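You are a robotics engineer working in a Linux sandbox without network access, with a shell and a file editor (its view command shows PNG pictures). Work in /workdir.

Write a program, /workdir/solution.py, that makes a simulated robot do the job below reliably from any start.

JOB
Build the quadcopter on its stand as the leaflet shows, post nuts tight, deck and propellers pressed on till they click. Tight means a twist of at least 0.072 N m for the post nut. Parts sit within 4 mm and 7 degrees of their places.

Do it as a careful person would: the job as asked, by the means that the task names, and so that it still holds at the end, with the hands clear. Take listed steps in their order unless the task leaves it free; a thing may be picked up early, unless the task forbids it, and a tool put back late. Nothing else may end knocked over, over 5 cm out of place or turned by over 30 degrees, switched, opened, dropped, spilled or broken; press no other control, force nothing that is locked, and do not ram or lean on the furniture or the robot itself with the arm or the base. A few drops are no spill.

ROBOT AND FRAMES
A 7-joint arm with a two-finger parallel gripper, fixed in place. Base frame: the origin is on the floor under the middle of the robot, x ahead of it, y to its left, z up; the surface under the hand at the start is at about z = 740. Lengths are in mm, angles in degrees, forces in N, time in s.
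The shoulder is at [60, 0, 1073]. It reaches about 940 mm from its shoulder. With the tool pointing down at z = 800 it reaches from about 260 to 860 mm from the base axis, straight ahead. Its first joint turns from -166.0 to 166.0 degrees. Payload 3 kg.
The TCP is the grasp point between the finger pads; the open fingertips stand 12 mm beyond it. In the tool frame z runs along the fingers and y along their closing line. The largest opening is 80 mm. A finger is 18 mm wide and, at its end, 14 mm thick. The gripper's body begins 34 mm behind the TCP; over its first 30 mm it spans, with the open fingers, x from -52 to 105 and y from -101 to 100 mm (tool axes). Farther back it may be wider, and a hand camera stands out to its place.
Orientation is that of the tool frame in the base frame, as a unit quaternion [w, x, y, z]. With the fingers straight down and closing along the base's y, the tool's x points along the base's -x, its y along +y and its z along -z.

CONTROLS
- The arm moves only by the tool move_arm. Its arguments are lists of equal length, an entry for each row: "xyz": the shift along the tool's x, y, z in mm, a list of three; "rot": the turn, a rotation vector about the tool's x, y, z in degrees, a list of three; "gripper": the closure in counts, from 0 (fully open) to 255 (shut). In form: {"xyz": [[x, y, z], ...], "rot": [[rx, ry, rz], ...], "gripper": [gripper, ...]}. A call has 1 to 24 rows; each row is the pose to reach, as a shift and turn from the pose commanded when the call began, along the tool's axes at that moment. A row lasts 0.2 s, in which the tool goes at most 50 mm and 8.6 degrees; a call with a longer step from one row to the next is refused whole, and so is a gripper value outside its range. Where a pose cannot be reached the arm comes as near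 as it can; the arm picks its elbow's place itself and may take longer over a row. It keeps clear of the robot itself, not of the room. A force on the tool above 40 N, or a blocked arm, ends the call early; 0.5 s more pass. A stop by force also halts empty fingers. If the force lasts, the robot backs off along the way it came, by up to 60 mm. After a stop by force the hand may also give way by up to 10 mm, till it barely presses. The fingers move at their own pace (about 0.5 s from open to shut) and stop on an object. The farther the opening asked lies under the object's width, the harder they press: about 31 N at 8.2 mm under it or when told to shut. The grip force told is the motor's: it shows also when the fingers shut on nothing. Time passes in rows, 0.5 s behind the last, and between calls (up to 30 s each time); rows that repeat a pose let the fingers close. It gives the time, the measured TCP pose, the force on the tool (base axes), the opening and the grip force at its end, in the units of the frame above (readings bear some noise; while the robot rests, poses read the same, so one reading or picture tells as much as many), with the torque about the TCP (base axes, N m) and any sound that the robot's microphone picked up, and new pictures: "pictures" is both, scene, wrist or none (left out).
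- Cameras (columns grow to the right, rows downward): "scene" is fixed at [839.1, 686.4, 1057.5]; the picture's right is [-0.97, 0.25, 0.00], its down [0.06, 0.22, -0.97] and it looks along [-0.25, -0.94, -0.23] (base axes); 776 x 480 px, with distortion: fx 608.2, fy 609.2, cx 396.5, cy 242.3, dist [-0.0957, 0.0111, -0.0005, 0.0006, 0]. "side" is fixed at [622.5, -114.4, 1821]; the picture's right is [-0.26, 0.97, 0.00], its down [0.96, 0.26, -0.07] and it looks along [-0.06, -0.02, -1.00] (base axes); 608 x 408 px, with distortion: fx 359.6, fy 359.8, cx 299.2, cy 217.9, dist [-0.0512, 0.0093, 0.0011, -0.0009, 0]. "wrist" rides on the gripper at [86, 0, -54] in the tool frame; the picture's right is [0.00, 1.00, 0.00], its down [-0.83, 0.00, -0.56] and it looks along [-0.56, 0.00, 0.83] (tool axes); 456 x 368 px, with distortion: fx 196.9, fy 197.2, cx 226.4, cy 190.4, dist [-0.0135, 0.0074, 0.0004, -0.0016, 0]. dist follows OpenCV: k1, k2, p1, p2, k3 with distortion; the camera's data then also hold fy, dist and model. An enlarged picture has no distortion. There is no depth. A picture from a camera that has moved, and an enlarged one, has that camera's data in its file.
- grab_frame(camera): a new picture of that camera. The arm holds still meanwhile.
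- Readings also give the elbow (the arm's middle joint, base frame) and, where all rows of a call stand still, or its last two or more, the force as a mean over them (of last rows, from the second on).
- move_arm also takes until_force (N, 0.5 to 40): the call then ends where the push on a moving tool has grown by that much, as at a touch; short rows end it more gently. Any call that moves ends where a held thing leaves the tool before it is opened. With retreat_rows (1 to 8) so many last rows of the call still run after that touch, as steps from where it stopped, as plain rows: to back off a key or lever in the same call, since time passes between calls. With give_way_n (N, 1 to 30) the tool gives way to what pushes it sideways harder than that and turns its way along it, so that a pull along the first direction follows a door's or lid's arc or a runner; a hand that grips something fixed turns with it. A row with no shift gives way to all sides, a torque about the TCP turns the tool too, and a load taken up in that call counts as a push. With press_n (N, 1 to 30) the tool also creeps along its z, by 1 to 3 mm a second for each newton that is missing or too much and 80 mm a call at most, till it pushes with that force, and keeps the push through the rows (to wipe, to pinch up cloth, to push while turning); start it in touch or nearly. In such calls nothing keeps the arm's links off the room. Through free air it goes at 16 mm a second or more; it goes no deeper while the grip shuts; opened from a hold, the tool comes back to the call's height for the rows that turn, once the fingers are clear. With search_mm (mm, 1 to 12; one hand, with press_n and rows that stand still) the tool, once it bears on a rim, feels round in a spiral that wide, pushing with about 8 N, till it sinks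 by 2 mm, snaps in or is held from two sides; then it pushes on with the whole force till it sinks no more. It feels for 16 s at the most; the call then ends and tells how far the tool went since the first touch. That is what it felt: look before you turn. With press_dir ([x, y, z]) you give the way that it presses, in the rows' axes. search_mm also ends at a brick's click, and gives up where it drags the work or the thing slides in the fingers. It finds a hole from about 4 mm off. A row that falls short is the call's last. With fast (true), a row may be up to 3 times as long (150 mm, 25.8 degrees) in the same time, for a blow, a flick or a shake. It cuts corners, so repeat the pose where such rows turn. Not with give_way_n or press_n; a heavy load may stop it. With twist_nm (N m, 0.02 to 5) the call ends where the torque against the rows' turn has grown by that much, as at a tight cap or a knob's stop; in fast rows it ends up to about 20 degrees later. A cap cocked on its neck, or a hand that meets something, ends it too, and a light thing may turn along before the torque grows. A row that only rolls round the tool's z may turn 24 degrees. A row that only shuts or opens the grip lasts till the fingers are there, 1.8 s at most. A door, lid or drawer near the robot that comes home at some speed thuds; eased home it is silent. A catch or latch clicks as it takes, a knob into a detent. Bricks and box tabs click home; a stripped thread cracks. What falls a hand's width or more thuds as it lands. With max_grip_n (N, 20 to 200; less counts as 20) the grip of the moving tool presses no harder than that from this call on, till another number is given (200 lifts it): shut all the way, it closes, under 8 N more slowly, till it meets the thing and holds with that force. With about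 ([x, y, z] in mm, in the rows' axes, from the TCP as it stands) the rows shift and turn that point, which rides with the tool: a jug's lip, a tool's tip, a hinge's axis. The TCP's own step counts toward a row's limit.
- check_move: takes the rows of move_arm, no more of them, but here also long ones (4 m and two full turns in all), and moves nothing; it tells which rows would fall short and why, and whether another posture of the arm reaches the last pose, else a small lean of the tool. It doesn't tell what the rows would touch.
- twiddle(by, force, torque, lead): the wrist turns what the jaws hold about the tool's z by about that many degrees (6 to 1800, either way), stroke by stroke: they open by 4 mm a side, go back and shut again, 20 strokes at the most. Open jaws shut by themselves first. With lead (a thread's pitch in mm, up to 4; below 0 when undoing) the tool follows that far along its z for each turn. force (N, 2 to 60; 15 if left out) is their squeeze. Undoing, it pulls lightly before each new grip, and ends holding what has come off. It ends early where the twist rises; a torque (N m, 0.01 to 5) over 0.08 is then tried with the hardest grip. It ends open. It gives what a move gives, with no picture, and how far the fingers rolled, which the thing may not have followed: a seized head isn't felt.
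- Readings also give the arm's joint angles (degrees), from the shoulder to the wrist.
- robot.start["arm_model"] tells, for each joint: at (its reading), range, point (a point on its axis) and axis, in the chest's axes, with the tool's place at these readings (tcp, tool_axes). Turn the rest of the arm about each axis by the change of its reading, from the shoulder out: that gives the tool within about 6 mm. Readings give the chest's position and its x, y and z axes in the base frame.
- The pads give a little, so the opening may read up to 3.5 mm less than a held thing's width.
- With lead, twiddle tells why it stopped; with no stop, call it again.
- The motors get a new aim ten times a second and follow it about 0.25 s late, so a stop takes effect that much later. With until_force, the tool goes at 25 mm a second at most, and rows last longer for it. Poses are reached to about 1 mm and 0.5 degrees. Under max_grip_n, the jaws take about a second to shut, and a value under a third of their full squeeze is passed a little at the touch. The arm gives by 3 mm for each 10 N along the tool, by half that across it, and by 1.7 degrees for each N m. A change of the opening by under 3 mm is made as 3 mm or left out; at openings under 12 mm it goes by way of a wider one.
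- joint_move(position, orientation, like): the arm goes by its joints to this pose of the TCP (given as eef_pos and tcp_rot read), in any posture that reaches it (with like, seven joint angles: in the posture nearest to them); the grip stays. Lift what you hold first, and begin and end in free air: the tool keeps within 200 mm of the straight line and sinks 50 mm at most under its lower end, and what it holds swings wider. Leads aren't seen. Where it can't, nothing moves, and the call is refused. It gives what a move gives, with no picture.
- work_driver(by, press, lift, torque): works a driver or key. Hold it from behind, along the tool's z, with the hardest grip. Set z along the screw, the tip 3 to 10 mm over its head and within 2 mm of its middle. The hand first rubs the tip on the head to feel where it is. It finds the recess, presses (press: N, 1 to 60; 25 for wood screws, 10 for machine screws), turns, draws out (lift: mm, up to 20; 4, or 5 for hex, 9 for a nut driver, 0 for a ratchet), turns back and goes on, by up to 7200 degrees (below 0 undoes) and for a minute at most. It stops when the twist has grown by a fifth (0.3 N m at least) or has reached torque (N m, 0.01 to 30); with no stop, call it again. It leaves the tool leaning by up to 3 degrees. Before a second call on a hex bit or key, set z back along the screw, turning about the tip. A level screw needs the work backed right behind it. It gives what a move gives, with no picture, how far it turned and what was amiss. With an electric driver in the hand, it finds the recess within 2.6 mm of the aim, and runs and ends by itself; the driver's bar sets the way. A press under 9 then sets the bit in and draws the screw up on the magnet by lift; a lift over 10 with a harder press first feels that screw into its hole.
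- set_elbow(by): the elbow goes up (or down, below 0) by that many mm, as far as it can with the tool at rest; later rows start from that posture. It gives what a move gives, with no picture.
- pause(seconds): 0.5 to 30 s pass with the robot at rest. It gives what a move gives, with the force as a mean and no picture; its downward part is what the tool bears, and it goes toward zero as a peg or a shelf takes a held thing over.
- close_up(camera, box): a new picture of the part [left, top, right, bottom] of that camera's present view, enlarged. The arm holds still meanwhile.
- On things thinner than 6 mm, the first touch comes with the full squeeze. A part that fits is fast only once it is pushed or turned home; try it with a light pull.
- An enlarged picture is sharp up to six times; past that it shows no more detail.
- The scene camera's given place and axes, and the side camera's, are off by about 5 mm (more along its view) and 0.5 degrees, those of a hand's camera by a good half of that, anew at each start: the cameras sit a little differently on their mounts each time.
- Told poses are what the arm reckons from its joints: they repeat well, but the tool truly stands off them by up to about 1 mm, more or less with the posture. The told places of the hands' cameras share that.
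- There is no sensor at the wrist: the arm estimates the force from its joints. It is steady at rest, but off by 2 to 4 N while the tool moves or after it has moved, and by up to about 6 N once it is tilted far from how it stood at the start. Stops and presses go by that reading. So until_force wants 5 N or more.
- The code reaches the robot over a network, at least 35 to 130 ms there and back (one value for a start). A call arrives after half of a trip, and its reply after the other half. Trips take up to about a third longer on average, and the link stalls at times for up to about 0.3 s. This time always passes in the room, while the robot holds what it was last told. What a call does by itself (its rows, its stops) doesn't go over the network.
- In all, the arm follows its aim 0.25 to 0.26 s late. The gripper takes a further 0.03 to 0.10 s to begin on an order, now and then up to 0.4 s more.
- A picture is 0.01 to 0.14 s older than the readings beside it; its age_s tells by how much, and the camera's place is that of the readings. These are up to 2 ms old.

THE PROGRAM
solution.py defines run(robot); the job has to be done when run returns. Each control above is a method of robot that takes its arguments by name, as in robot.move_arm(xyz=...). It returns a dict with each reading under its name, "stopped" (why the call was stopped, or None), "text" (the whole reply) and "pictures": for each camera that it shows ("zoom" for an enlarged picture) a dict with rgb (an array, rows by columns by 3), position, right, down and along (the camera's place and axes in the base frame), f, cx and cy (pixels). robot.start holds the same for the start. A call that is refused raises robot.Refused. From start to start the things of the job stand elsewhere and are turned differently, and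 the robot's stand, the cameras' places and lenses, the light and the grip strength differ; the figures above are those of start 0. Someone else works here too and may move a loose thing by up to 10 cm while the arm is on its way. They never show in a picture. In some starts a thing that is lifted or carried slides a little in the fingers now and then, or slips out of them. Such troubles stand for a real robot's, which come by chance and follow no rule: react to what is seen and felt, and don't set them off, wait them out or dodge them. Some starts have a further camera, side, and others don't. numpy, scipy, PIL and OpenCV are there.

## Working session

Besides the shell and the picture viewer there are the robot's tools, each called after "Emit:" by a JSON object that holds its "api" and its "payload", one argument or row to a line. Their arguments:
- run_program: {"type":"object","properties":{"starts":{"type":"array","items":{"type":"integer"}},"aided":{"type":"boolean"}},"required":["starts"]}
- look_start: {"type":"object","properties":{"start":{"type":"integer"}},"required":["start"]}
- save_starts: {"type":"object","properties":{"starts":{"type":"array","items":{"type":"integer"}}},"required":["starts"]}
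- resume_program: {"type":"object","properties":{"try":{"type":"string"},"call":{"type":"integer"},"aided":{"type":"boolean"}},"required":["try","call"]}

Start 0 reads:
clock: 0.0
eef_pos: [352.1, -302.6, 1060.4]
tcp_rot: [0.001, 0.0, 1.0, 0.001]
wrist_force: [0.0, 0.0, 0.0]
torque: [0.0, 0.0, 0.0]
gripper_width: 80.1
grasp_force: 0.1
joint angles: [6.2, -32.4, -48.0, 141.5, -26.2, 64.0, -24.8]
elbow: [-54.8, -73.9, 1369.0]
chest position: [0.1, 0.1, 1073.0]
chest axes: [[1.0, -0.0002, 0.0], [0.0002, 1.0, 0.0], [0.0, 0.0, 1.0]]
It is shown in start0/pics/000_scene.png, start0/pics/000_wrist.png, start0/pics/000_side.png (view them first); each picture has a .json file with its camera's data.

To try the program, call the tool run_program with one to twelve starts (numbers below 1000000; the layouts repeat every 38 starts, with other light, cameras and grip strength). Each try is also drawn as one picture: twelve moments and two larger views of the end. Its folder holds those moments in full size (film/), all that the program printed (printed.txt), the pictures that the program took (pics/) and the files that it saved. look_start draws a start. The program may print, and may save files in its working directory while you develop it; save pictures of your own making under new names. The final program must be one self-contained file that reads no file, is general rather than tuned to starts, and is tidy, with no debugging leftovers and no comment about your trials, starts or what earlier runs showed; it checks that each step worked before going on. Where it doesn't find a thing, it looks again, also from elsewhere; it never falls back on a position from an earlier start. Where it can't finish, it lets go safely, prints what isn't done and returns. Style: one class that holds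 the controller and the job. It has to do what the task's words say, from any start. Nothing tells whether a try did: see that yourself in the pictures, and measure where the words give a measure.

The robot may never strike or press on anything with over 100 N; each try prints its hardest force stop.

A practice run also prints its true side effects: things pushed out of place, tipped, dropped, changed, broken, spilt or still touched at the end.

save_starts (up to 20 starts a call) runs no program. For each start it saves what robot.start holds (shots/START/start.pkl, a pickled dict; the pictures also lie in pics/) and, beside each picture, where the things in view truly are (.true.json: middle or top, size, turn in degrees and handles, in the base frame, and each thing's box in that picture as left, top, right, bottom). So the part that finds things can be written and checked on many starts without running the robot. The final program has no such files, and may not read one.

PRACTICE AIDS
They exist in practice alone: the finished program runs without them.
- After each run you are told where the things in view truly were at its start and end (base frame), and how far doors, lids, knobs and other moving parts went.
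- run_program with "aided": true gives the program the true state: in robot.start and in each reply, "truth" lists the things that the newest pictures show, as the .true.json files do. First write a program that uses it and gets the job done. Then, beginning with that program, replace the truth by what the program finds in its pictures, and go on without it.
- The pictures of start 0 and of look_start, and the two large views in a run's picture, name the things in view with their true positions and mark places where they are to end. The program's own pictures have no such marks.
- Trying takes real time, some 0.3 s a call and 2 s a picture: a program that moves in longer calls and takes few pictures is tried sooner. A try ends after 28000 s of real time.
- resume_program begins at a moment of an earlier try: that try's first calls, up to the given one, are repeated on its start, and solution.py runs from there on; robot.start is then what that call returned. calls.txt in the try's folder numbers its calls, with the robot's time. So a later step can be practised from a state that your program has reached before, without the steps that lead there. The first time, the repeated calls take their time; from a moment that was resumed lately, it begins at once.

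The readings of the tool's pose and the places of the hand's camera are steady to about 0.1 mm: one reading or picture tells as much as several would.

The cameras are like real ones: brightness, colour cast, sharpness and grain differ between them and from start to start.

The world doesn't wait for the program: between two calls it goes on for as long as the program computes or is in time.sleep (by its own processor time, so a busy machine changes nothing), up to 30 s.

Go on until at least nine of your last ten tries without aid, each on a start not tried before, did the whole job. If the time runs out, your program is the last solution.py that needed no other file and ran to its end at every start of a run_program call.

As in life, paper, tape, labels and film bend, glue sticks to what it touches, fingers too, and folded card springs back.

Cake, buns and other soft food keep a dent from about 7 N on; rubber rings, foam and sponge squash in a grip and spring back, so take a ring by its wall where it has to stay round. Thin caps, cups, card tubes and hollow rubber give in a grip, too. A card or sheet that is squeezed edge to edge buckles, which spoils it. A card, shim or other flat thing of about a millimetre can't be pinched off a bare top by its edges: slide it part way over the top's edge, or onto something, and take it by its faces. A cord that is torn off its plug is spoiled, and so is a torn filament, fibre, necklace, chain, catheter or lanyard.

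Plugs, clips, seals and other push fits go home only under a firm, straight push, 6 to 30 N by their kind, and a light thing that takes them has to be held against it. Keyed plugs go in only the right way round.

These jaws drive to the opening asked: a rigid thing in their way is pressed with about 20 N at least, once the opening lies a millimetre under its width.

```bash
cd /workdir; ls -laR . | head -50; cat start0/pics/*.json; nproc; free -g; python3 -V; pip list 2>/dev/null
```

```text
.:
total 16
drwxr-xr-x  4 agent agent 4096 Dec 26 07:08 .
drwxr-xr-x 22 root  root  4096 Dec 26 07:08 ..
drwxr-xr-x  2 agent agent 4096 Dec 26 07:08 pics
drwxr-xr-x  3 agent agent 4096 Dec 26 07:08 start0

./pics:
total 8
drwxr-xr-x 2 agent agent 4096 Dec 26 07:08 .
drwxr-xr-x 4 agent agent 4096 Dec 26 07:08 ..

./start0:
total 12
drwxr-xr-x 3 agent agent 4096 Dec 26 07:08 .
drwxr-xr-x 4 agent agent 4096 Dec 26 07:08 ..
drwxr-xr-x 2 agent agent 4096 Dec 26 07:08 pics

./start0/pics:
total 1284
drwxr-xr-x 2 agent agent   4096 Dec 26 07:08 .
drwxr-xr-x 3 agent agent   4096 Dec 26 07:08 ..
-rw-r--r-- 1 agent agent    275 Jan  1  1970 000_scene.json
-rw-r--r-- 1 agent agent 555111 Jan  1  1970 000_scene.png
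-rw-r--r-- 1 agent agent    276 Jan  1  1970 000_side.json
-rw-r--r-- 1 agent agent 426539 Jan  1  1970 000_side.png
-rw-r--r-- 1 agent agent    273 Jan  1  1970 000_wrist.json
-rw-r--r-- 1 agent agent 303778 Jan  1  1970 000_wrist.png
{"position": [839.1, 686.4, 1057.5], "right": [-0.9671, 0.2545, 0.0], "down": [0.0579, 0.2199, -0.9738], "along": [-0.2478, -0.9417, -0.2274], "f": 608.2, "cx": 396.5, "cy": 242.3, "fy": 609.2, "dist": [-0.0957, 0.0111, -0.0005, 0.0006, 0], "model": "radial", "age_s": 0.026}{"position": [622.5, -114.4, 1821.0], "right": [-0.2561, 0.9667, 0.0], "down": [0.9645, 0.2555, -0.0667], "along": [-0.0644, -0.0171, -0.9978], "f": 359.6, "cx": 299.2, "cy": 217.9, "fy": 359.8, "dist": [-0.0512, 0.0093, 0.0011, -0.0009, 0], "model": "radial", "age_s": 0.047}{"position": [265.3, -302.5, 1114.4], "right": [0.0015, 1.0, 0.0026], "down": [0.8266, -0.0027, 0.5629], "along": [0.5629, 0.0013, -0.8266], "f": 196.9, "cx": 226.4, "cy": 190.4, "fy": 197.2, "dist": [-0.0135, 0.0074, 0.0004, -0.0016, 0], "model": "radial", "age_s": 0.048}2
               total        used        free      shared  buff/cache   available
Mem:               3           0           3           0           0           3
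Swap:              0           0           0
Python 3.13.15
```

View /workdir/start0/pics/000_scene.png

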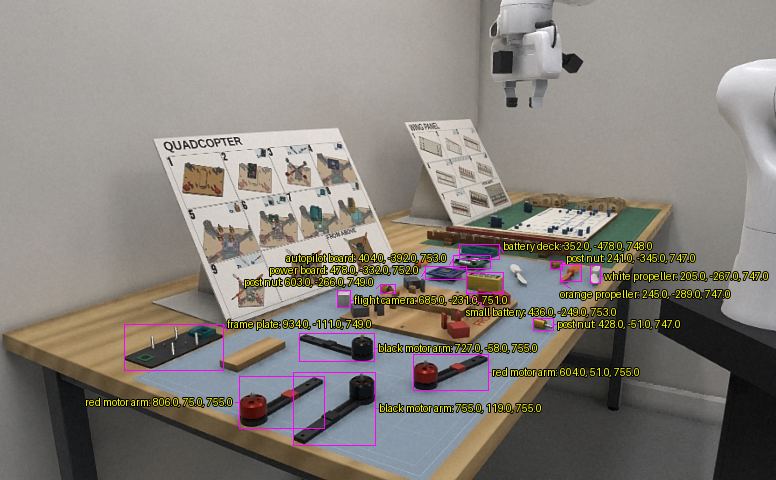

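View /workdir/start0/pics/000_wrist.png

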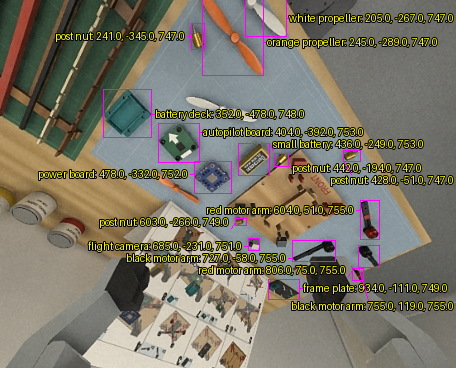

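View /workdir/start0/pics/000_side.png

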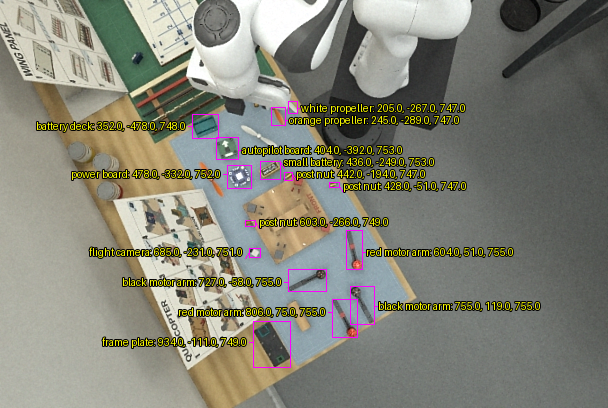

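Emit:
{"api": "save_starts", "payload": {
  "starts": [0,1,2,3,4,5,6,7,8,9,10,11,12,13,14,15,16,17,18,19]
}}

```text
shots/0: start.pkl, pics/000_scene.true.json, pics/000_wrist.true.json, pics/000_side.true.json
shots/1: start.pkl, pics/000_scene.true.json, pics/000_wrist.true.json, pics/000_side.true.json
shots/2: start.pkl, pics/000_scene.true.json, pics/000_wrist.true.json, pics/000_side.true.json
shots/3: start.pkl, pics/000_scene.true.json, pics/000_wrist.true.json, pics/000_side.true.json
shots/4: start.pkl, pics/000_scene.true.json, pics/000_wrist.true.json, pics/000_side.true.json
shots/5: start.pkl, pics/000_scene.true.json, pics/000_wrist.true.json, pics/000_side.true.json
shots/6: start.pkl, pics/000_scene.true.json, pics/000_wrist.true.json, pics/000_side.true.json
shots/7: start.pkl, pics/000_scene.true.json, pics/000_wrist.true.json, pics/000_side.true.json
shots/8: start.pkl, pics/000_scene.true.json, pics/000_wrist.true.json, pics/000_side.true.json
shots/9: start.pkl, pics/000_scene.true.json, pics/000_wrist.true.json, pics/000_side.true.json
shots/10: start.pkl, pics/000_scene.true.json, pics/000_wrist.true.json, pics/000_side.true.json
shots/11: start.pkl, pics/000_scene.true.json, pics/000_wrist.true.json, pics/000_side.true.json
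shots/12: start.pkl, pics/000_scene.true.json, pics/000_wrist.true.json, pics/000_side.true.json
shots/13: start.pkl, pics/000_scene.true.json, pics/000_wrist.true.json, pics/000_side.true.json
shots/14: start.pkl, pics/000_scene.true.json, pics/000_wrist.true.json, pics/000_side.true.json
shots/15: start.pkl, pics/000_scene.true.json, pics/000_wrist.true.json, pics/000_side.true.json
shots/16: start.pkl, pics/000_scene.true.json, pics/000_wrist.true.json, pics/000_side.true.json
shots/17: start.pkl, pics/000_scene.true.json, pics/000_wrist.true.json, pics/000_side.true.json
shots/18: start.pkl, pics/000_scene.true.json, pics/000_wrist.true.json, pics/000_side.true.json
shots/19: start.pkl, pics/000_scene.true.json, pics/000_wrist.true.json, pics/000_side.true.json
```

```bash
cd /workdir; cat > solution.py <<'EOF'
import pickle
def run(robot):
    s = robot.start
    print({k:v for k,v in s.items() if k!='pictures'})
    for box in ([150,120,400,320],[160,145,280,215],[260,135,380,205],[185,200,305,270],[280,185,400,255],[200,250,320,320],[300,225,420,295]):
        r = robot.close_up(camera='scene', box=box)
        print(r['text'])
EOF
```

```text
(no output)
```

Emit:
{"api": "run_program", "payload": {
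  "starts": [0],
  "aided": true
}}

```text
start 0: the program ran to its end; ended at 0 s after 7 calls; force stops 0; side effects: none; picture: runs/002_start0/film.png
truly, at the start (base frame, mm): frame plate middle [934.0, -111.0, 749.0], turned -45.0 degrees; red motor arm middle [806.0, 75.0, 755.0], turned 43.0 degrees; red motor arm middle [604.0, 51.0, 755.0], turned 28.0 degrees; black motor arm middle [755.0, 119.0, 755.0], turned -137.0 degrees; black motor arm middle [727.0, -58.0, 755.0], turned 130.0 degrees; power board middle [478.0, -332.0, 752.0], turned -138.0 degrees; autopilot board middle [404.0, -392.0, 753.0], turned -56.0 degrees; flight camera middle [685.0, -231.0, 751.0], turned -16.0 degrees; small battery middle [436.0, -249.0, 753.0], turned -135.0 degrees; post nut middle [241.0, -345.0, 747.0], turned 19.0 degrees; post nut middle [442.0, -194.0, 747.0], turned 142.0 degrees; post nut middle [428.0, -51.0, 747.0], turned -59.0 degrees; post nut middle [603.0, -266.0, 749.0], turned -73.0 degrees; battery deck middle [352.0, -478.0, 748.0], turned -143.0 degrees; orange propeller middle [245.0, -289.0, 747.0], turned 44.0 degrees; white propeller middle [205.0, -267.0, 747.0], turned -125.0 degrees
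truly, at the end (base frame, mm): frame plate middle [934.0, -111.0, 749.0], turned -45.0 degrees; red motor arm middle [806.0, 75.0, 755.0], turned 43.0 degrees; red motor arm middle [604.0, 51.0, 755.0], turned 28.0 degrees; black motor arm middle [755.0, 119.0, 755.0], turned -137.0 degrees; black motor arm middle [727.0, -58.0, 755.0], turned 130.0 degrees; power board middle [478.0, -332.0, 752.0], turned -138.0 degrees; autopilot board middle [404.0, -392.0, 753.0], turned -56.0 degrees; flight camera middle [685.0, -231.0, 751.0], turned -16.0 degrees; small battery middle [436.0, -249.0, 753.0], turned -135.0 degrees; post nut middle [241.0, -345.0, 747.0], turned 19.0 degrees; post nut middle [442.0, -194.0, 747.0], turned 142.0 degrees; post nut middle [428.0, -51.0, 747.0], turned -59.0 degrees; post nut middle [603.0, -266.0, 749.0], turned -73.0 degrees; battery deck middle [352.0, -478.0, 748.0], turned -143.0 degrees; orange propeller middle [245.0, -289.0, 747.0], turned 44.0 degrees; white propeller middle [205.0, -267.0, 747.0], turned -125.0 degrees
_z': [750.0, 755.0]}, {'name': 'autopilot board', 'centre': [404.0, -392.0, 753.0], 'size': [54.0, 54.0, 7.0], 'yaw': -56.0, 'tilt': 0, 'foot_top_z': [750.0, 757.0]}, {'name': 'flight camera', 'centre': [685.0, -231.0, 751.0], 'size': [19.0, 28.0, 22.0], 'yaw': -16.0, 'tilt': 0, 'foot_top_z': [740.0, 762.0]}, {'name': 'small battery', 'centre': [436.0, -249.0, 753.0], 'size': [26.0, 60.0, 26.0], 'yaw': -135.0, 'tilt': 0, 'foot_top_z': [740.0, 766.0]}, {'name': 'post nut', 'centre': [241.0, -345.0, 747.0], 'size': [14.0, 14.0, 28.0], 'yaw': 19.0, 'tilt': 90, 'foot_top_z': [740.0, 754.0]}, {'name': 'post nut', 'centre': [442.0, -194.0, 747.0], 'size': [14.0, 14.0, 28.0], 'yaw': 142.0, 'tilt': 90, 'foot_top_z':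 [740.0, 754.0]}, {'name': 'post nut', 'centre': [428.0, -51.0, 747.0], 'size': [14.0, 14.0, 28.0], 'yaw': -59.0, 'tilt': 90, 'foot_top_z': [740.0, 754.0]}, {'name': 'post nut', 'centre': [603.0, -266.0, 749.0], 'size': [14.0, 14.0, 28.0], 'yaw': -73.0, 'tilt': 81, 'foot_top_z': [740.0, 759.0]}, {'name': 'battery deck', 'centre': [352.0, -478.0, 748.0], 'size': [52.0, 68.0, 16.0], 'yaw': -143.0, 'tilt': 0, 'foot_top_z': [740.0, 756.0]}, {'name': 'orange propeller', 'centre': [245.0, -289.0, 747.0], 'size': [127.0, 15.0, 14.0], 'yaw': 44.0, 'tilt': 0, 'foot_top_z': [740.0, 754.0]}, {'name': 'white propeller', 'centre': [205.0, -267.0, 747.0], 'size': [127.0, 15.0, 14.0], 'yaw': -125.0, 'tilt': 0, 'foot_top_z': [740.0, 754.0]}], 'arm_model': {'at': [6.19, -32.39, -48.05, 141.55, -26.2, 63.98, -24.8], 'range': [[-164.0, 164.0], [-99.0, 99.0], [-164.0, 164.0], [6.0, 174.0], [-164.0, 164.0], [-33.0, 179.0], [-209.0, 119.0]], 'point': [[60.0, 0.0, 0.0], [60.0, 0.0, 0.0], [-108.3, -18.3, 266.8], [-55.4, -74.2, 296.4], [272.0, -265.7, 194.4], [272.0, -265.7, 194.4], [352.0, -302.5, 87.4]], 'axis': [[0.0, 0.0, 1.0], [-0.1078, 0.9942, 0.0], [-0.5326, -0.0578, 0.8444], [0.5522, 0.7323, 0.3984], [0.816, -0.3767, -0.4386], [0.4199, 0.9076, 0.0018], [0.0009, 0.0016, -1.0]], 'slides': [False, False, False, False, False, False, False], 'tcp': [352.1, -302.3, -12.6], 'tool_axes': [[-1.0, 0.0005, -0.0009], [0.0005, 1.0, 0.0016], [0.0009, 0.0016, -1.0]]}}
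2.36 times; it has an f, cx and cy of its own
6.27 times; it has an f, cx and cy of its own
6.41 times; it has an f, cx and cy of its own
6.34 times; it has an f, cx and cy of its own
6.44 times; it has an f, cx and cy of its own
6.34 times; it has an f, cx and cy of its own
6.45 times; it has an f, cx and cy of its own
```

```bash
cd /workdir; ls -R runs/002_start0 | head -60; cat runs/002_start0/printed.txt | head -c 5000; cat runs/002_start0/calls.txt; cat shots/0/pics/000_side.true.json
```

```text
runs/002_start0:
calls.txt
film
film.png
pics
printed.txt
solution.py

runs/002_start0/film:
00_0s.png
01_0s.png
02_0s.png
03_0s.png
04_0s.png
05_0s.png
06_0s.png
07_0s.png
08_0s.png
09_0s.png
10_0s.png
11_0s.png

runs/002_start0/pics:
000_scene.json
000_scene.png
000_side.json
000_side.png
000_wrist.json
000_wrist.png
001_zoom.json
001_zoom.png
002_zoom.json
002_zoom.png
003_zoom.json
003_zoom.png
004_zoom.json
004_zoom.png
005_zoom.json
005_zoom.png
006_zoom.json
006_zoom.png
007_zoom.json
007_zoom.png
{'stopped': None, 'text': 'clock: 0.0\neef_pos: [352.1, -302.6, 1060.4]\ntcp_rot: [0.001, 0.0, 1.0, 0.001]\nwrist_force: [0.0, 0.0, 0.0]\ntorque: [0.0, 0.0, 0.0]\ngripper_width: 80.1\ngrasp_force: 0.1\njoint angles: [6.2, -32.4, -48.0, 141.5, -26.2, 64.0, -24.8]\nelbow: [-54.8, -73.9, 1369.0]\nchest position: [0.1, 0.1, 1073.0]\nchest axes: [[1.0, -0.0002, 0.0], [0.0002, 1.0, 0.0], [0.0, 0.0, 1.0]]', 'clock': 0.0, 'eef_pos': [352.1, -302.6, 1060.4], 'tcp_rot': [0.001, 0.0, 1.0, 0.001], 'wrist_force': [0.0, 0.0, 0.0], 'torque': [0.0, 0.0, 0.0], 'gripper_width': 80.1, 'grasp_force': 0.1, 'joint angles': [6.2, -32.4, -48.0, 141.5, -26.2, 64.0, -24.8], 'elbow': [-54.8, -73.9, 1369.0], 'chest position': [0.1, 0.1, 1073.0], 'chest axes': [[1.0, -0.0002, 0.0], [0.0002, 1.0, 0.0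], [0.0, 0.0, 1.0]], 'truth': [{'name': 'frame plate', 'centre': [934.0, -111.0, 749.0], 'size': [56.0, 124.0, 19.0], 'yaw': -45.0, 'tilt': 0, 'foot_top_z': [740.0, 759.0]}, {'name': 'red motor arm', 'centre': [806.0, 75.0, 755.0], 'size': [119.0, 28.0, 31.0], 'yaw': 43.0, 'tilt': 0, 'foot_top_z': [740.0, 771.0]}, {'name': 'red motor arm', 'centre': [604.0, 51.0, 755.0], 'size': [119.0, 28.0, 31.0], 'yaw': 28.0, 'tilt': 0, 'foot_top_z': [740.0, 771.0]}, {'name': 'black motor arm', 'centre': [755.0, 119.0, 755.0], 'size': [119.0, 28.0, 31.0], 'yaw': -137.0, 'tilt': 0, 'foot_top_z': [740.0, 771.0]}, {'name': 'black motor arm', 'centre': [727.0, -58.0, 755.0], 'size': [119.0, 28.0, 31.0], 'yaw': 130.0, 'tilt': 0, 'foot_top_z': [740.0, 771.0]}, {'name': 'power board', 'centre': [478.0, -332.0, 752.0], 'size': [54.0, 54.0, 5.0], 'yaw': -138.0, 'tilt': 0, 'foot_top_z': [750.0, 755.0]}, {'name': 'autopilot board', 'centre': [404.0, -392.0, 753.0], 'size': [54.0, 54.0, 7.0], 'yaw': -56.0, 'tilt': 0, 'foot_top_z': [750.0, 757.0]}, {'name': 'flight camera', 'centre': [685.0, -231.0, 751.0], 'size': [19.0, 28.0, 22.0], 'yaw': -16.0, 'tilt': 0, 'foot_top_z': [740.0, 762.0]}, {'name': 'small battery', 'centre': [436.0, -249.0, 753.0], 'size': [26.0, 60.0, 26.0], 'yaw': -135.0, 'tilt': 0, 'foot_top_z': [740.0, 766.0]}, {'name': 'post nut', 'centre': [241.0, -345.0, 747.0], 'size': [14.0, 14.0, 28.0], 'yaw': 19.0, 'tilt': 90, 'foot_top_z': [740.0, 754.0]}, {'name': 'post nut', 'centre': [442.0, -194.0, 747.0], 'size': [14.0, 14.0, 28.0], 'yaw': 142.0, 'tilt': 90, 'foot_top_z': [740.0, 754.0]}, {'name': 'post nut', 'centre': [428.0, -51.0, 747.0], 'size': [14.0, 14.0, 28.0], 'yaw': -59.0, 'tilt': 90, 'foot_top_z': [740.0, 754.0]}, {'name': 'post nut', 'centre': [603.0, -266.0, 749.0], 'size':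 [14.0, 14.0, 28.0], 'yaw': -73.0, 'tilt': 81, 'foot_top_z': [740.0, 759.0]}, {'name': 'battery deck', 'centre': [352.0, -478.0, 748.0], 'size': [52.0, 68.0, 16.0], 'yaw': -143.0, 'tilt': 0, 'foot_top_z': [740.0, 756.0]}, {'name': 'orange propeller', 'centre': [245.0, -289.0, 747.0], 'size': [127.0, 15.0, 14.0], 'yaw': 44.0, 'tilt': 0, 'foot_top_z': [740.0, 754.0]}, {'name': 'white propeller', 'centre': [205.0, -267.0, 747.0], 'size': [127.0, 15.0, 14.0], 'yaw': -125.0, 'tilt': 0, 'foot_top_z': [740.0, 754.0]}], 'arm_model': {'at': [6.19, -32.39, -48.05, 141.55, -26.2, 63.98, -24.8], 'range': [[-164.0, 164.0], [-99.0, 99.0], [-164.0, 164.0], [6.0, 174.0], [-164.0, 164.0], [-33.0, 179.0], [-209.0, 119.0]], 'point': [[60.0, 0.0, 0.0], [60.0, 0.0, 0.0], [-108.3, -18.3, 266.8], [-55.4, -74.2, 296.4], [272.0, -265.7, 194.4], [272.0, -265.7, 194.4], [352.0, -302.5, 87.4]], 'axis': [[0.0, 0.0, 1.0], [-0.1078, 0.9942, 0.0], [-0.5326, -0.0578, 0.8444], [0.5522, 0.7323, 0.3984], [0.816, -0.3767, -0.4386], [0.4199, 0.9076, 0.0018], [0.0009, 0.0016, -1.0]], 'slides': [False, False, False, False, False, False, False], 'tcp': [352.1, -302.3, -12.6], 'tool_axes': [[-1.0, 0.0005, -0.0009], [0.0005, 1.0, 0.0016], [0.0009, 0.0016, -1.0]]}}
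2.36 times; it has an f, cx and cy of its own
6.27 times; it has an f, cx and cy of its own
6.41 times; it has an f, cx and cy of its own
6.34 times; it has an f, cx and cy of its own
6.44 times; it has an f, cx and cy of its own
6.34 times; it has an f, cx and cy of its own
6.45 times; it has an f, cx and cy of its own
1 0.1 s close_up
2 0.1 s close_up
3 0.2 s close_up
4 0.2 s close_up
5 0.3 s close_up
6 0.4 s close_up
7 0.4 s close_up
{"time_s": 0.0, "things": [{"name": "frame plate", "centre": [934.0, -111.0, 749.0], "size": [56.0, 124.0, 19.0], "yaw": -45.0, "tilt": 0, "foot_top_z": [740.0, 759.0], "box": [253, 321, 290, 367]}, {"name": "red motor arm", "centre": [806.0, 75.0, 755.0], "size": [119.0, 28.0, 31.0], "yaw": 43.0, "tilt": 0, "foot_top_z": [740.0, 771.0], "box": [332, 299, 357, 337]}, {"name": "red motor arm", "centre": [604.0, 51.0, 755.0], "size": [119.0, 28.0, 31.0], "yaw": 28.0, "tilt": 0, "foot_top_z": [740.0, 771.0], "box": [346, 230, 362, 269]}, {"name": "black motor arm", "centre": [755.0, 119.0, 755.0], "size": [119.0, 28.0, 31.0], "yaw": -137.0, "tilt": 0, "foot_top_z": [740.0, 771.0], "box": [350, 286, 374, 324]}, {"name": "black motor arm", "centre": [727.0, -58.0, 755.0], "size": [119.0, 28.0, 31.0], "yaw": 130.0, "tilt": 0, "foot_top_z": [740.0, 771.0], "box": [288, 269, 326, 291]}, {"name": "power board", "centre": [478.0, -332.0, 752.0], "size": [54.0, 54.0, 5.0], "yaw": -138.0, "tilt": 0, "foot_top_z": [750.0, 755.0], "box": [227, 165, 251, 188]}, {"name": "autopilot board", "centre": [404.0, -392.0, 753.0], "size": [54.0, 54.0, 7.0], "yaw": -56.0, "tilt": 0, "foot_top_z": [750.0, 757.0], "box": [216, 137, 238, 159]}, {"name": "flight camera", "centre": [685.0, -231.0, 751.0], "size": [19.0, 28.0, 22.0], "yaw": -16.0, "tilt": 0, "foot_top_z":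 [740.0, 762.0], "box": [249, 248, 260, 257]}, {"name": "small battery", "centre": [436.0, -249.0, 753.0], "size": [26.0, 60.0, 26.0], "yaw": -135.0, "tilt": 0, "foot_top_z": [740.0, 766.0], "box": [260, 161, 280, 179]}, {"name": "post nut", "centre": [241.0, -345.0, 747.0], "size": [14.0, 14.0, 28.0], "yaw": 19.0, "tilt": 90, "foot_top_z": [740.0, 754.0]}, {"name": "post nut", "centre": [442.0, -194.0, 747.0], "size": [14.0, 14.0, 28.0], "yaw": 142.0, "tilt": 90, "foot_top_z": [740.0, 754.0], "box": [284, 172, 292, 180]}, {"name": "post nut", "centre": [428.0, -51.0, 747.0], "size": [14.0, 14.0, 28.0], "yaw": -59.0, "tilt": 90, "foot_top_z": [740.0, 754.0], "box": [329, 182, 339, 187]}, {"name": "post nut", "centre": [603.0, -266.0, 749.0], "size": [14.0, 14.0, 28.0], "yaw": -73.0, "tilt": 81, "foot_top_z": [740.0, 759.0], "box": [245, 220, 255, 226]}, {"name": "battery deck", "centre": [352.0, -478.0, 748.0], "size": [52.0, 68.0, 16.0], "yaw": -143.0, "tilt": 0, "foot_top_z": [740.0, 756.0], "box": [192, 114, 218, 138]}, {"name": "orange propeller", "centre": [245.0, -289.0, 747.0], "size": [127.0, 15.0, 14.0], "yaw": 44.0, "tilt": 0, "foot_top_z": [740.0, 754.0], "box": [271, 107, 285, 125]}, {"name": "white propeller", "centre": [205.0, -267.0, 747.0], "size": [127.0, 15.0, 14.0], "yaw": -125.0, "tilt": 0, "foot_top_z": [740.0, 754.0], "box": [288, 101, 297, 113]}]}
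```

View /workdir/runs/002_start0/pics/001_zoom.png

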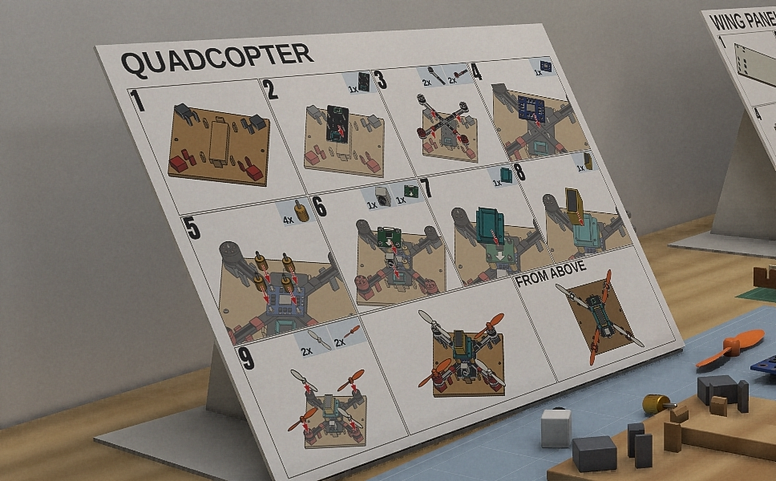

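View /workdir/runs/002_start0/pics/002_zoom.png

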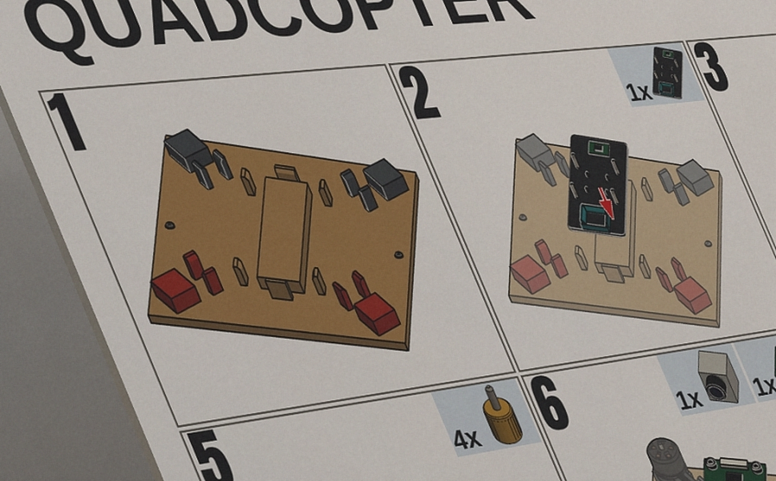

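View /workdir/runs/002_start0/pics/003_zoom.png

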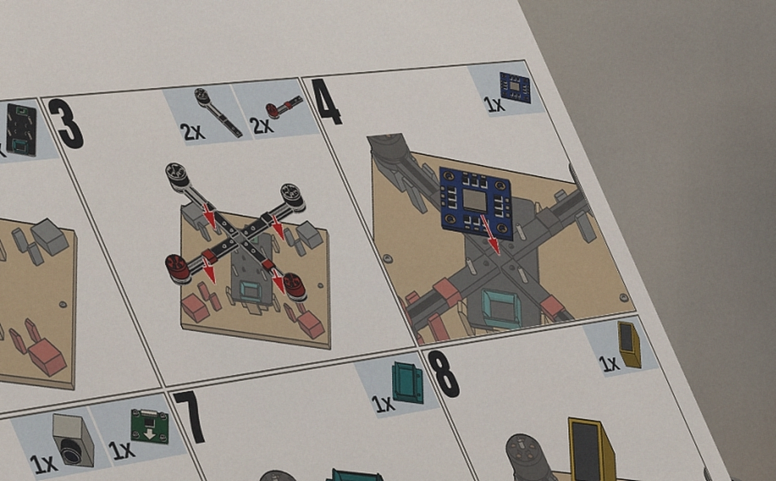

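View /workdir/runs/002_start0/pics/004_zoom.png

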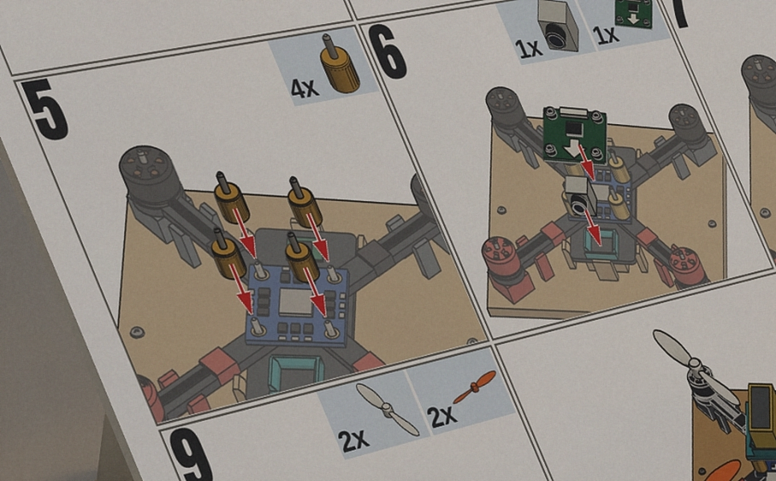

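View /workdir/runs/002_start0/pics/005_zoom.png

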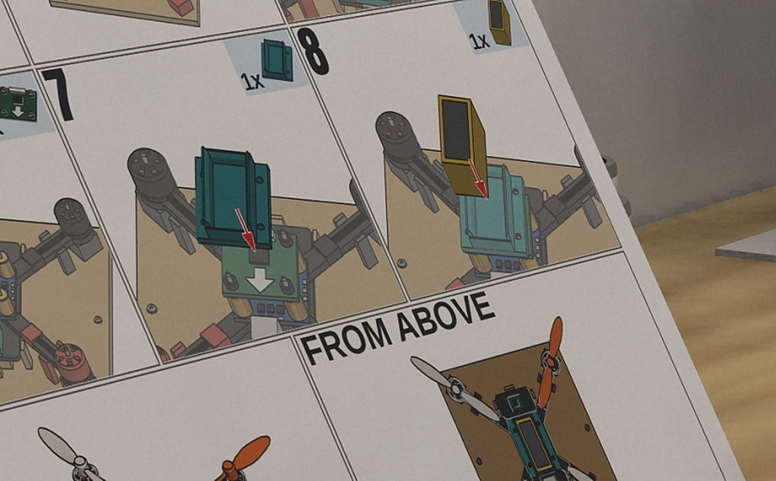

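View /workdir/runs/002_start0/pics/006_zoom.png

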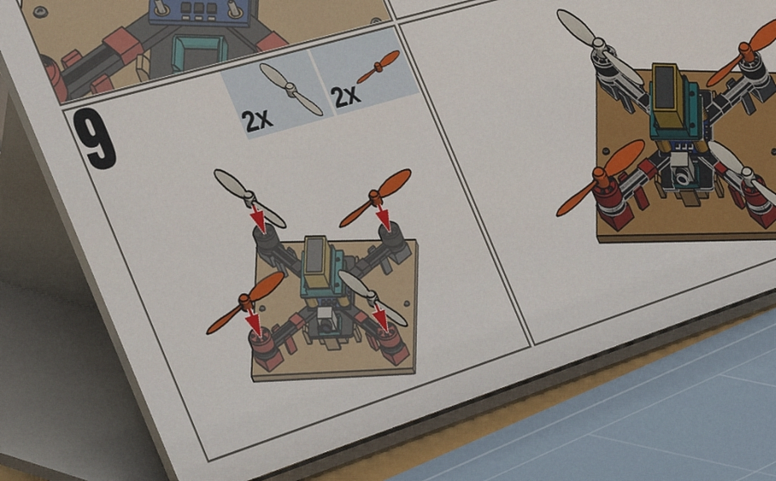

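View /workdir/runs/002_start0/pics/007_zoom.png

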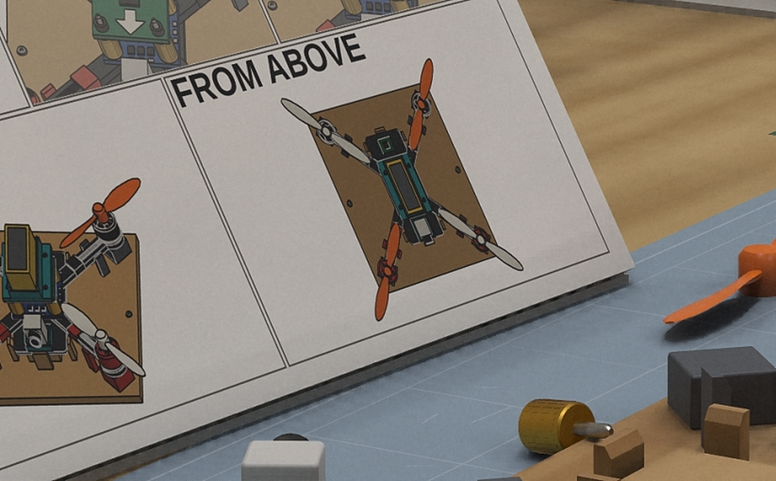

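View /workdir/runs/002_start0/film.png

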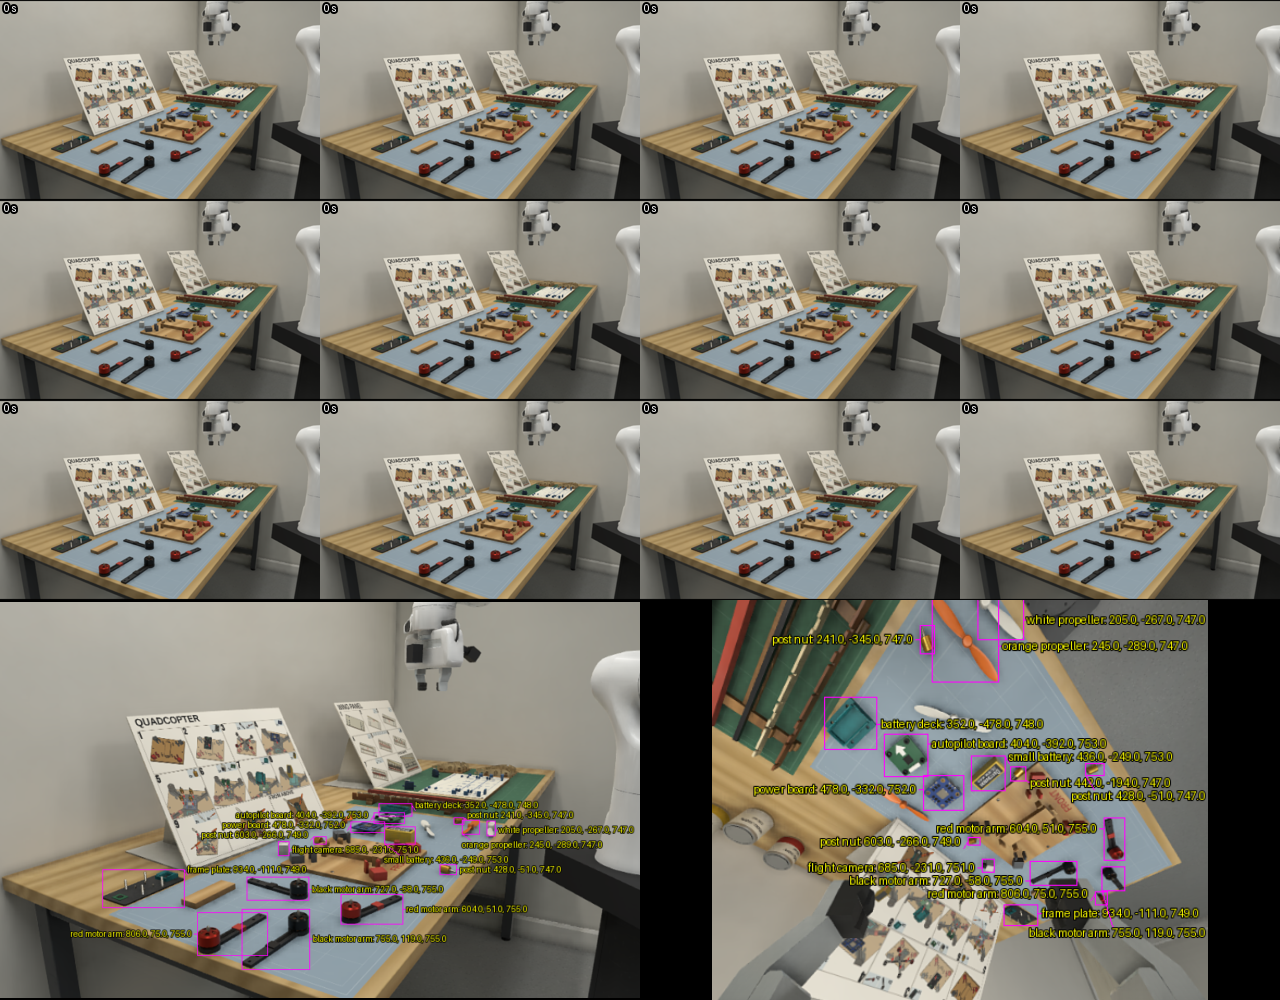

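```bash
cd /workdir; cat > /tmp/m.py <<'EOF'
import pickle, numpy as np, cv2, json
ims=[]
for s in range(20):
    d=pickle.load(open(f'shots/{s}/start.pkl','rb'))
    print(s, list(d['pictures']), d['eef_pos'], d['tcp_rot'], d['joint angles'], d['chest position'], {k:(v['rgb'].shape, round(v['f']), np.round(v['position'])) for k,v in d['pictures'].items()})
    ims.append(cv2.resize(d['pictures']['scene']['rgb'][:,:,::-1],(485,300),interpolation=cv2.INTER_AREA))
cv2.imwrite('/tmp/a.png',np.vstack([np.hstack(ims[i*4:i*4+4]) for i in range(5)]))
print(d['pictures']['wrist'].keys())
EOF
python3 /tmp/m.py
```

```text
0 ['scene', 'wrist', 'side'] [352.1, -302.6, 1060.4] [0.001, 0.0, 1.0, 0.001] [6.2, -32.4, -48.0, 141.5, -26.2, 64.0, -24.8] [0.1, 0.1, 1073.0] {'scene': ((480, 776, 3), 608, array([ 839.,  686., 1058.])), 'wrist': ((368, 456, 3), 197, array([ 265., -302., 1114.])), 'side': ((408, 608, 3), 360, array([ 622., -114., 1821.]))}
1 ['scene', 'wrist', 'side'] [519.6, 195.8, 1031.0] [0.0, 0.0, 1.0, 0.0] [22.7, -5.5, 0.3, 131.3, 0.0, 54.2, 23.1] [0.0, 0.1, 1072.9] {'scene': ((480, 776, 3), 592, array([ 296., 1102., 1099.])), 'wrist': ((368, 456, 3), 197, array([ 433.,  195., 1085.])), 'side': ((408, 608, 3), 497, array([ 459., -121., 2150.]))}
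2 ['scene', 'wrist', 'side'] [347.2, 439.2, 1066.5] [0.0, 0.0, 1.0, 0.0] [56.6, -3.6, 0.3, 123.5, 0.0, 60.1, 56.8] [-0.2, 0.1, 1072.9] {'scene': ((480, 776, 3), 608, array([  120., -1047.,  1245.])), 'wrist': ((368, 456, 3), 197, array([ 260.,  439., 1120.])), 'side': ((408, 608, 3), 550, array([ 268.,   68., 1825.]))}
3 ['scene', 'wrist', 'side'] [209.7, 411.6, 1053.7] [0.0, 0.0, 1.0, 0.0] [69.9, -17.7, 0.0, 140.5, 0.0, 57.2, 70.0] [-0.0, -0.2, 1072.8] {'scene': ((480, 776, 3), 608, array([ -64., -807., 1162.])), 'wrist': ((368, 456, 3), 197, array([ 123.,  411., 1108.])), 'side': ((408, 608, 3), 550, array([ 281.,  327., 1794.]))}
4 ['scene', 'wrist', 'side'] [340.4, 423.4, 1088.6] [0.0, 0.001, 1.0, 0.0] [55.9, -7.5, 0.6, 124.6, 0.1, 62.9, 56.5] [0.1, -0.0, 1073.1] {'scene': ((480, 776, 3), 498, array([ 721., -473., 1234.])), 'wrist': ((368, 456, 3), 197, array([ 253.,  424., 1142.])), 'side': ((408, 608, 3), 391, array([ 480.,   44., 1771.]))}
5 ['scene', 'wrist', 'side'] [440.9, -255.1, 1090.2] [-0.001, 0.0, 1.0, 0.0] [16.1, -23.6, -45.6, 132.7, -18.3, 65.5, -19.1] [-0.1, 0.1, 1073.1] {'scene': ((480, 776, 3), 608, array([-134.,  871., 1116.])), 'wrist': ((368, 456, 3), 197, array([ 354., -256., 1144.])), 'side': ((408, 608, 3), 523, array([ 324.,  112., 1841.]))}
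6 ['scene', 'wrist', 'side'] [402.6, 80.4, 1072.6] [0.001, 0.0, 1.0, -0.001] [13.1, -35.5, 0.1, 152.2, 0.0, 63.3, 13.2] [-0.0, -0.1, 1072.9] {'scene': ((480, 776, 3), 560, array([ 200., 1143., 1201.])), 'wrist': ((368, 456, 3), 197, array([ 316.,   80., 1126.])), 'side': ((408, 608, 3), 447, array([ 322.,  502., 1806.]))}
7 ['scene', 'wrist', 'side'] [386.9, 210.1, 1073.6] [0.0, -0.001, 1.0, 0.0] [32.7, -28.2, 0.0, 146.5, 0.0, 61.7, 32.7] [0.1, -0.1, 1073.0] {'scene': ((480, 776, 3), 575, array([ -66., 1058., 1260.])), 'wrist': ((368, 456, 3), 197, array([ 301.,  210., 1128.])), 'side': ((408, 608, 3), 550, array([ 794.,  556., 2155.]))}
8 ['scene', 'wrist', 'side'] [495.0, 70.7, 1041.0] [0.0, 0.0, 1.0, 0.0] [9.3, -16.3, 0.0, 141.1, 0.0, 55.2, 9.2] [0.1, -0.1, 1073.2] {'scene': ((480, 776, 3), 566, array([ 881.,  639., 1118.])), 'wrist': ((368, 456, 3), 197, array([ 408.,   71., 1095.])), 'side': ((408, 608, 3), 441, array([ 183., -179., 1819.]))}
9 ['scene', 'wrist', 'side'] [422.3, 80.2, 1017.5] [0.0, -0.002, 1.0, -0.001] [12.0, -27.4, 0.5, 154.7, 0.2, 52.7, 12.2] [-0.1, 0.1, 1072.9] {'scene': ((480, 776, 3), 563, array([-524.,  601., 1242.])), 'wrist': ((368, 456, 3), 197, array([ 336.,   80., 1072.])), 'side': ((408, 608, 3), 380, array([ 231.,  373., 1819.]))}
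10 ['scene', 'wrist', 'side'] [422.6, 238.0, 1088.5] [0.0, 0.0, 1.0, 0.0] [32.1, -20.5, 1.1, 137.7, 0.4, 62.8, 32.9] [0.1, -0.0, 1072.9] {'scene': ((480, 776, 3), 584, array([ 626., -260., 1106.])), 'wrist': ((368, 456, 3), 197, array([ 337.,  238., 1142.])), 'side': ((408, 608, 3), 549, array([ 154.,  285., 1820.]))}
11 ['scene', 'wrist', 'side'] [345.8, 340.8, 1074.2] [0.0, 0.0, 1.0, 0.0] [50.0, -17.8, 0.0, 137.4, 0.0, 60.5, 50.1] [-0.2, 0.0, 1073.1] {'scene': ((480, 776, 3), 608, array([-163., 1271., 1320.])), 'wrist': ((368, 456, 3), 197, array([ 260.,  341., 1128.])), 'side': ((408, 608, 3), 368, array([ 227.,  -43., 1762.]))}
12 ['scene', 'wrist', 'side'] [458.1, 232.4, 1041.4] [0.0, 0.0, 1.0, 0.0] [29.8, -12.8, 0.5, 137.5, 0.2, 55.3, 30.2] [-0.0, 0.1, 1073.1] {'scene': ((480, 776, 3), 562, array([ -42.,  795., 1224.])), 'wrist': ((368, 456, 3), 197, array([ 372.,  233., 1096.])), 'side': ((408, 608, 3), 484, array([ 705.,  326., 1760.]))}
13 ['scene', 'wrist', 'side'] [3.2, 408.4, 1045.6] [0.0, 0.0, 1.0, 0.0] [60.2, -26.9, 35.9, 144.9, 18.1, 58.7, 83.5] [0.1, -0.0, 1072.9] {'scene': ((480, 776, 3), 510, array([ 375., -385., 1296.])), 'wrist': ((368, 456, 3), 197, array([ -83.,  408., 1100.])), 'side': ((408, 608, 3), 550, array([ 139.,  139., 2142.]))}
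14 ['scene', 'wrist', 'side'] [482.3, -55.8, 1043.6] [0.0, 0.0, 1.0, 0.0] [-6.2, -19.2, -1.3, 143.4, -0.5, 55.7, -7.1] [0.1, 0.2, 1072.9] {'scene': ((480, 776, 3), 505, array([-324., -459., 1217.])), 'wrist': ((368, 456, 3), 197, array([ 396.,  -56., 1098.])), 'side': ((408, 608, 3), 451, array([ 260.,  -87., 1803.]))}
15 ['scene', 'wrist', 'side'] [-85.6, 477.6, 1072.7] [0.0, 0.0, 1.0, 0.0] [42.2, -17.6, 60.8, 127.3, 17.3, 62.6, 93.7] [-0.1, 0.1, 1073.0] {'scene': ((480, 776, 3), 568, array([-529.,  907., 1231.])), 'wrist': ((368, 456, 3), 197, array([-172.,  477., 1127.])), 'side': ((408, 608, 3), 550, array([  74.,  203., 1754.]))}
16 ['scene', 'wrist', 'side'] [84.0, 496.0, 1034.7] [0.0, 0.0, 1.0, 0.0] [69.4, -6.6, 17.6, 131.6, 2.4, 54.7, 85.4] [-0.1, -0.1, 1073.1] {'scene': ((480, 776, 3), 601, array([-516.,  290., 1161.])), 'wrist': ((368, 456, 3), 197, array([  -2.,  496., 1089.])), 'side': ((408, 608, 3), 519, array([ 308.,  294., 1784.]))}
17 ['scene', 'wrist', 'side'] [473.5, -108.0, 1051.4] [0.001, -0.002, 1.0, -0.001] [-8.2, -19.7, -6.2, 142.6, -2.6, 56.9, -12.8] [-0.1, 0.0, 1073.0] {'scene': ((480, 776, 3), 597, array([ 176., 1107., 1134.])), 'wrist': ((368, 456, 3), 197, array([ 387., -109., 1105.])), 'side': ((408, 608, 3), 401, array([ 319.,  479., 1814.]))}
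18 ['scene', 'wrist', 'side'] [306.9, 462.2, 1047.3] [0.0, -0.003, 1.0, 0.0] [60.0, -2.6, 1.8, 125.3, 0.1, 57.3, 61.5] [-0.2, 0.1, 1073.2] {'scene': ((480, 776, 3), 581, array([-577.,  370., 1243.])), 'wrist': ((368, 456, 3), 197, array([ 221.,  462., 1102.])), 'side': ((408, 608, 3), 550, array([ 438.,  731., 1770.]))}
19 ['scene', 'wrist', 'side'] [436.6, -45.9, 1063.4] [-0.001, 0.0, 1.0, 0.001] [-5.9, -29.3, -1.0, 148.9, -0.5, 60.5, -6.6] [-0.0, -0.1, 1072.9] {'scene': ((480, 776, 3), 608, array([-350.,  393., 1141.])), 'wrist': ((368, 456, 3), 197, array([ 351.,  -46., 1118.])), 'side': ((408, 608, 3), 353, array([ 436.,  -25., 1837.]))}
dict_keys(['position', 'right', 'down', 'along', 'f', 'cx', 'cy', 'fy', 'dist', 'model', 'age_s', 'rgb'])
```

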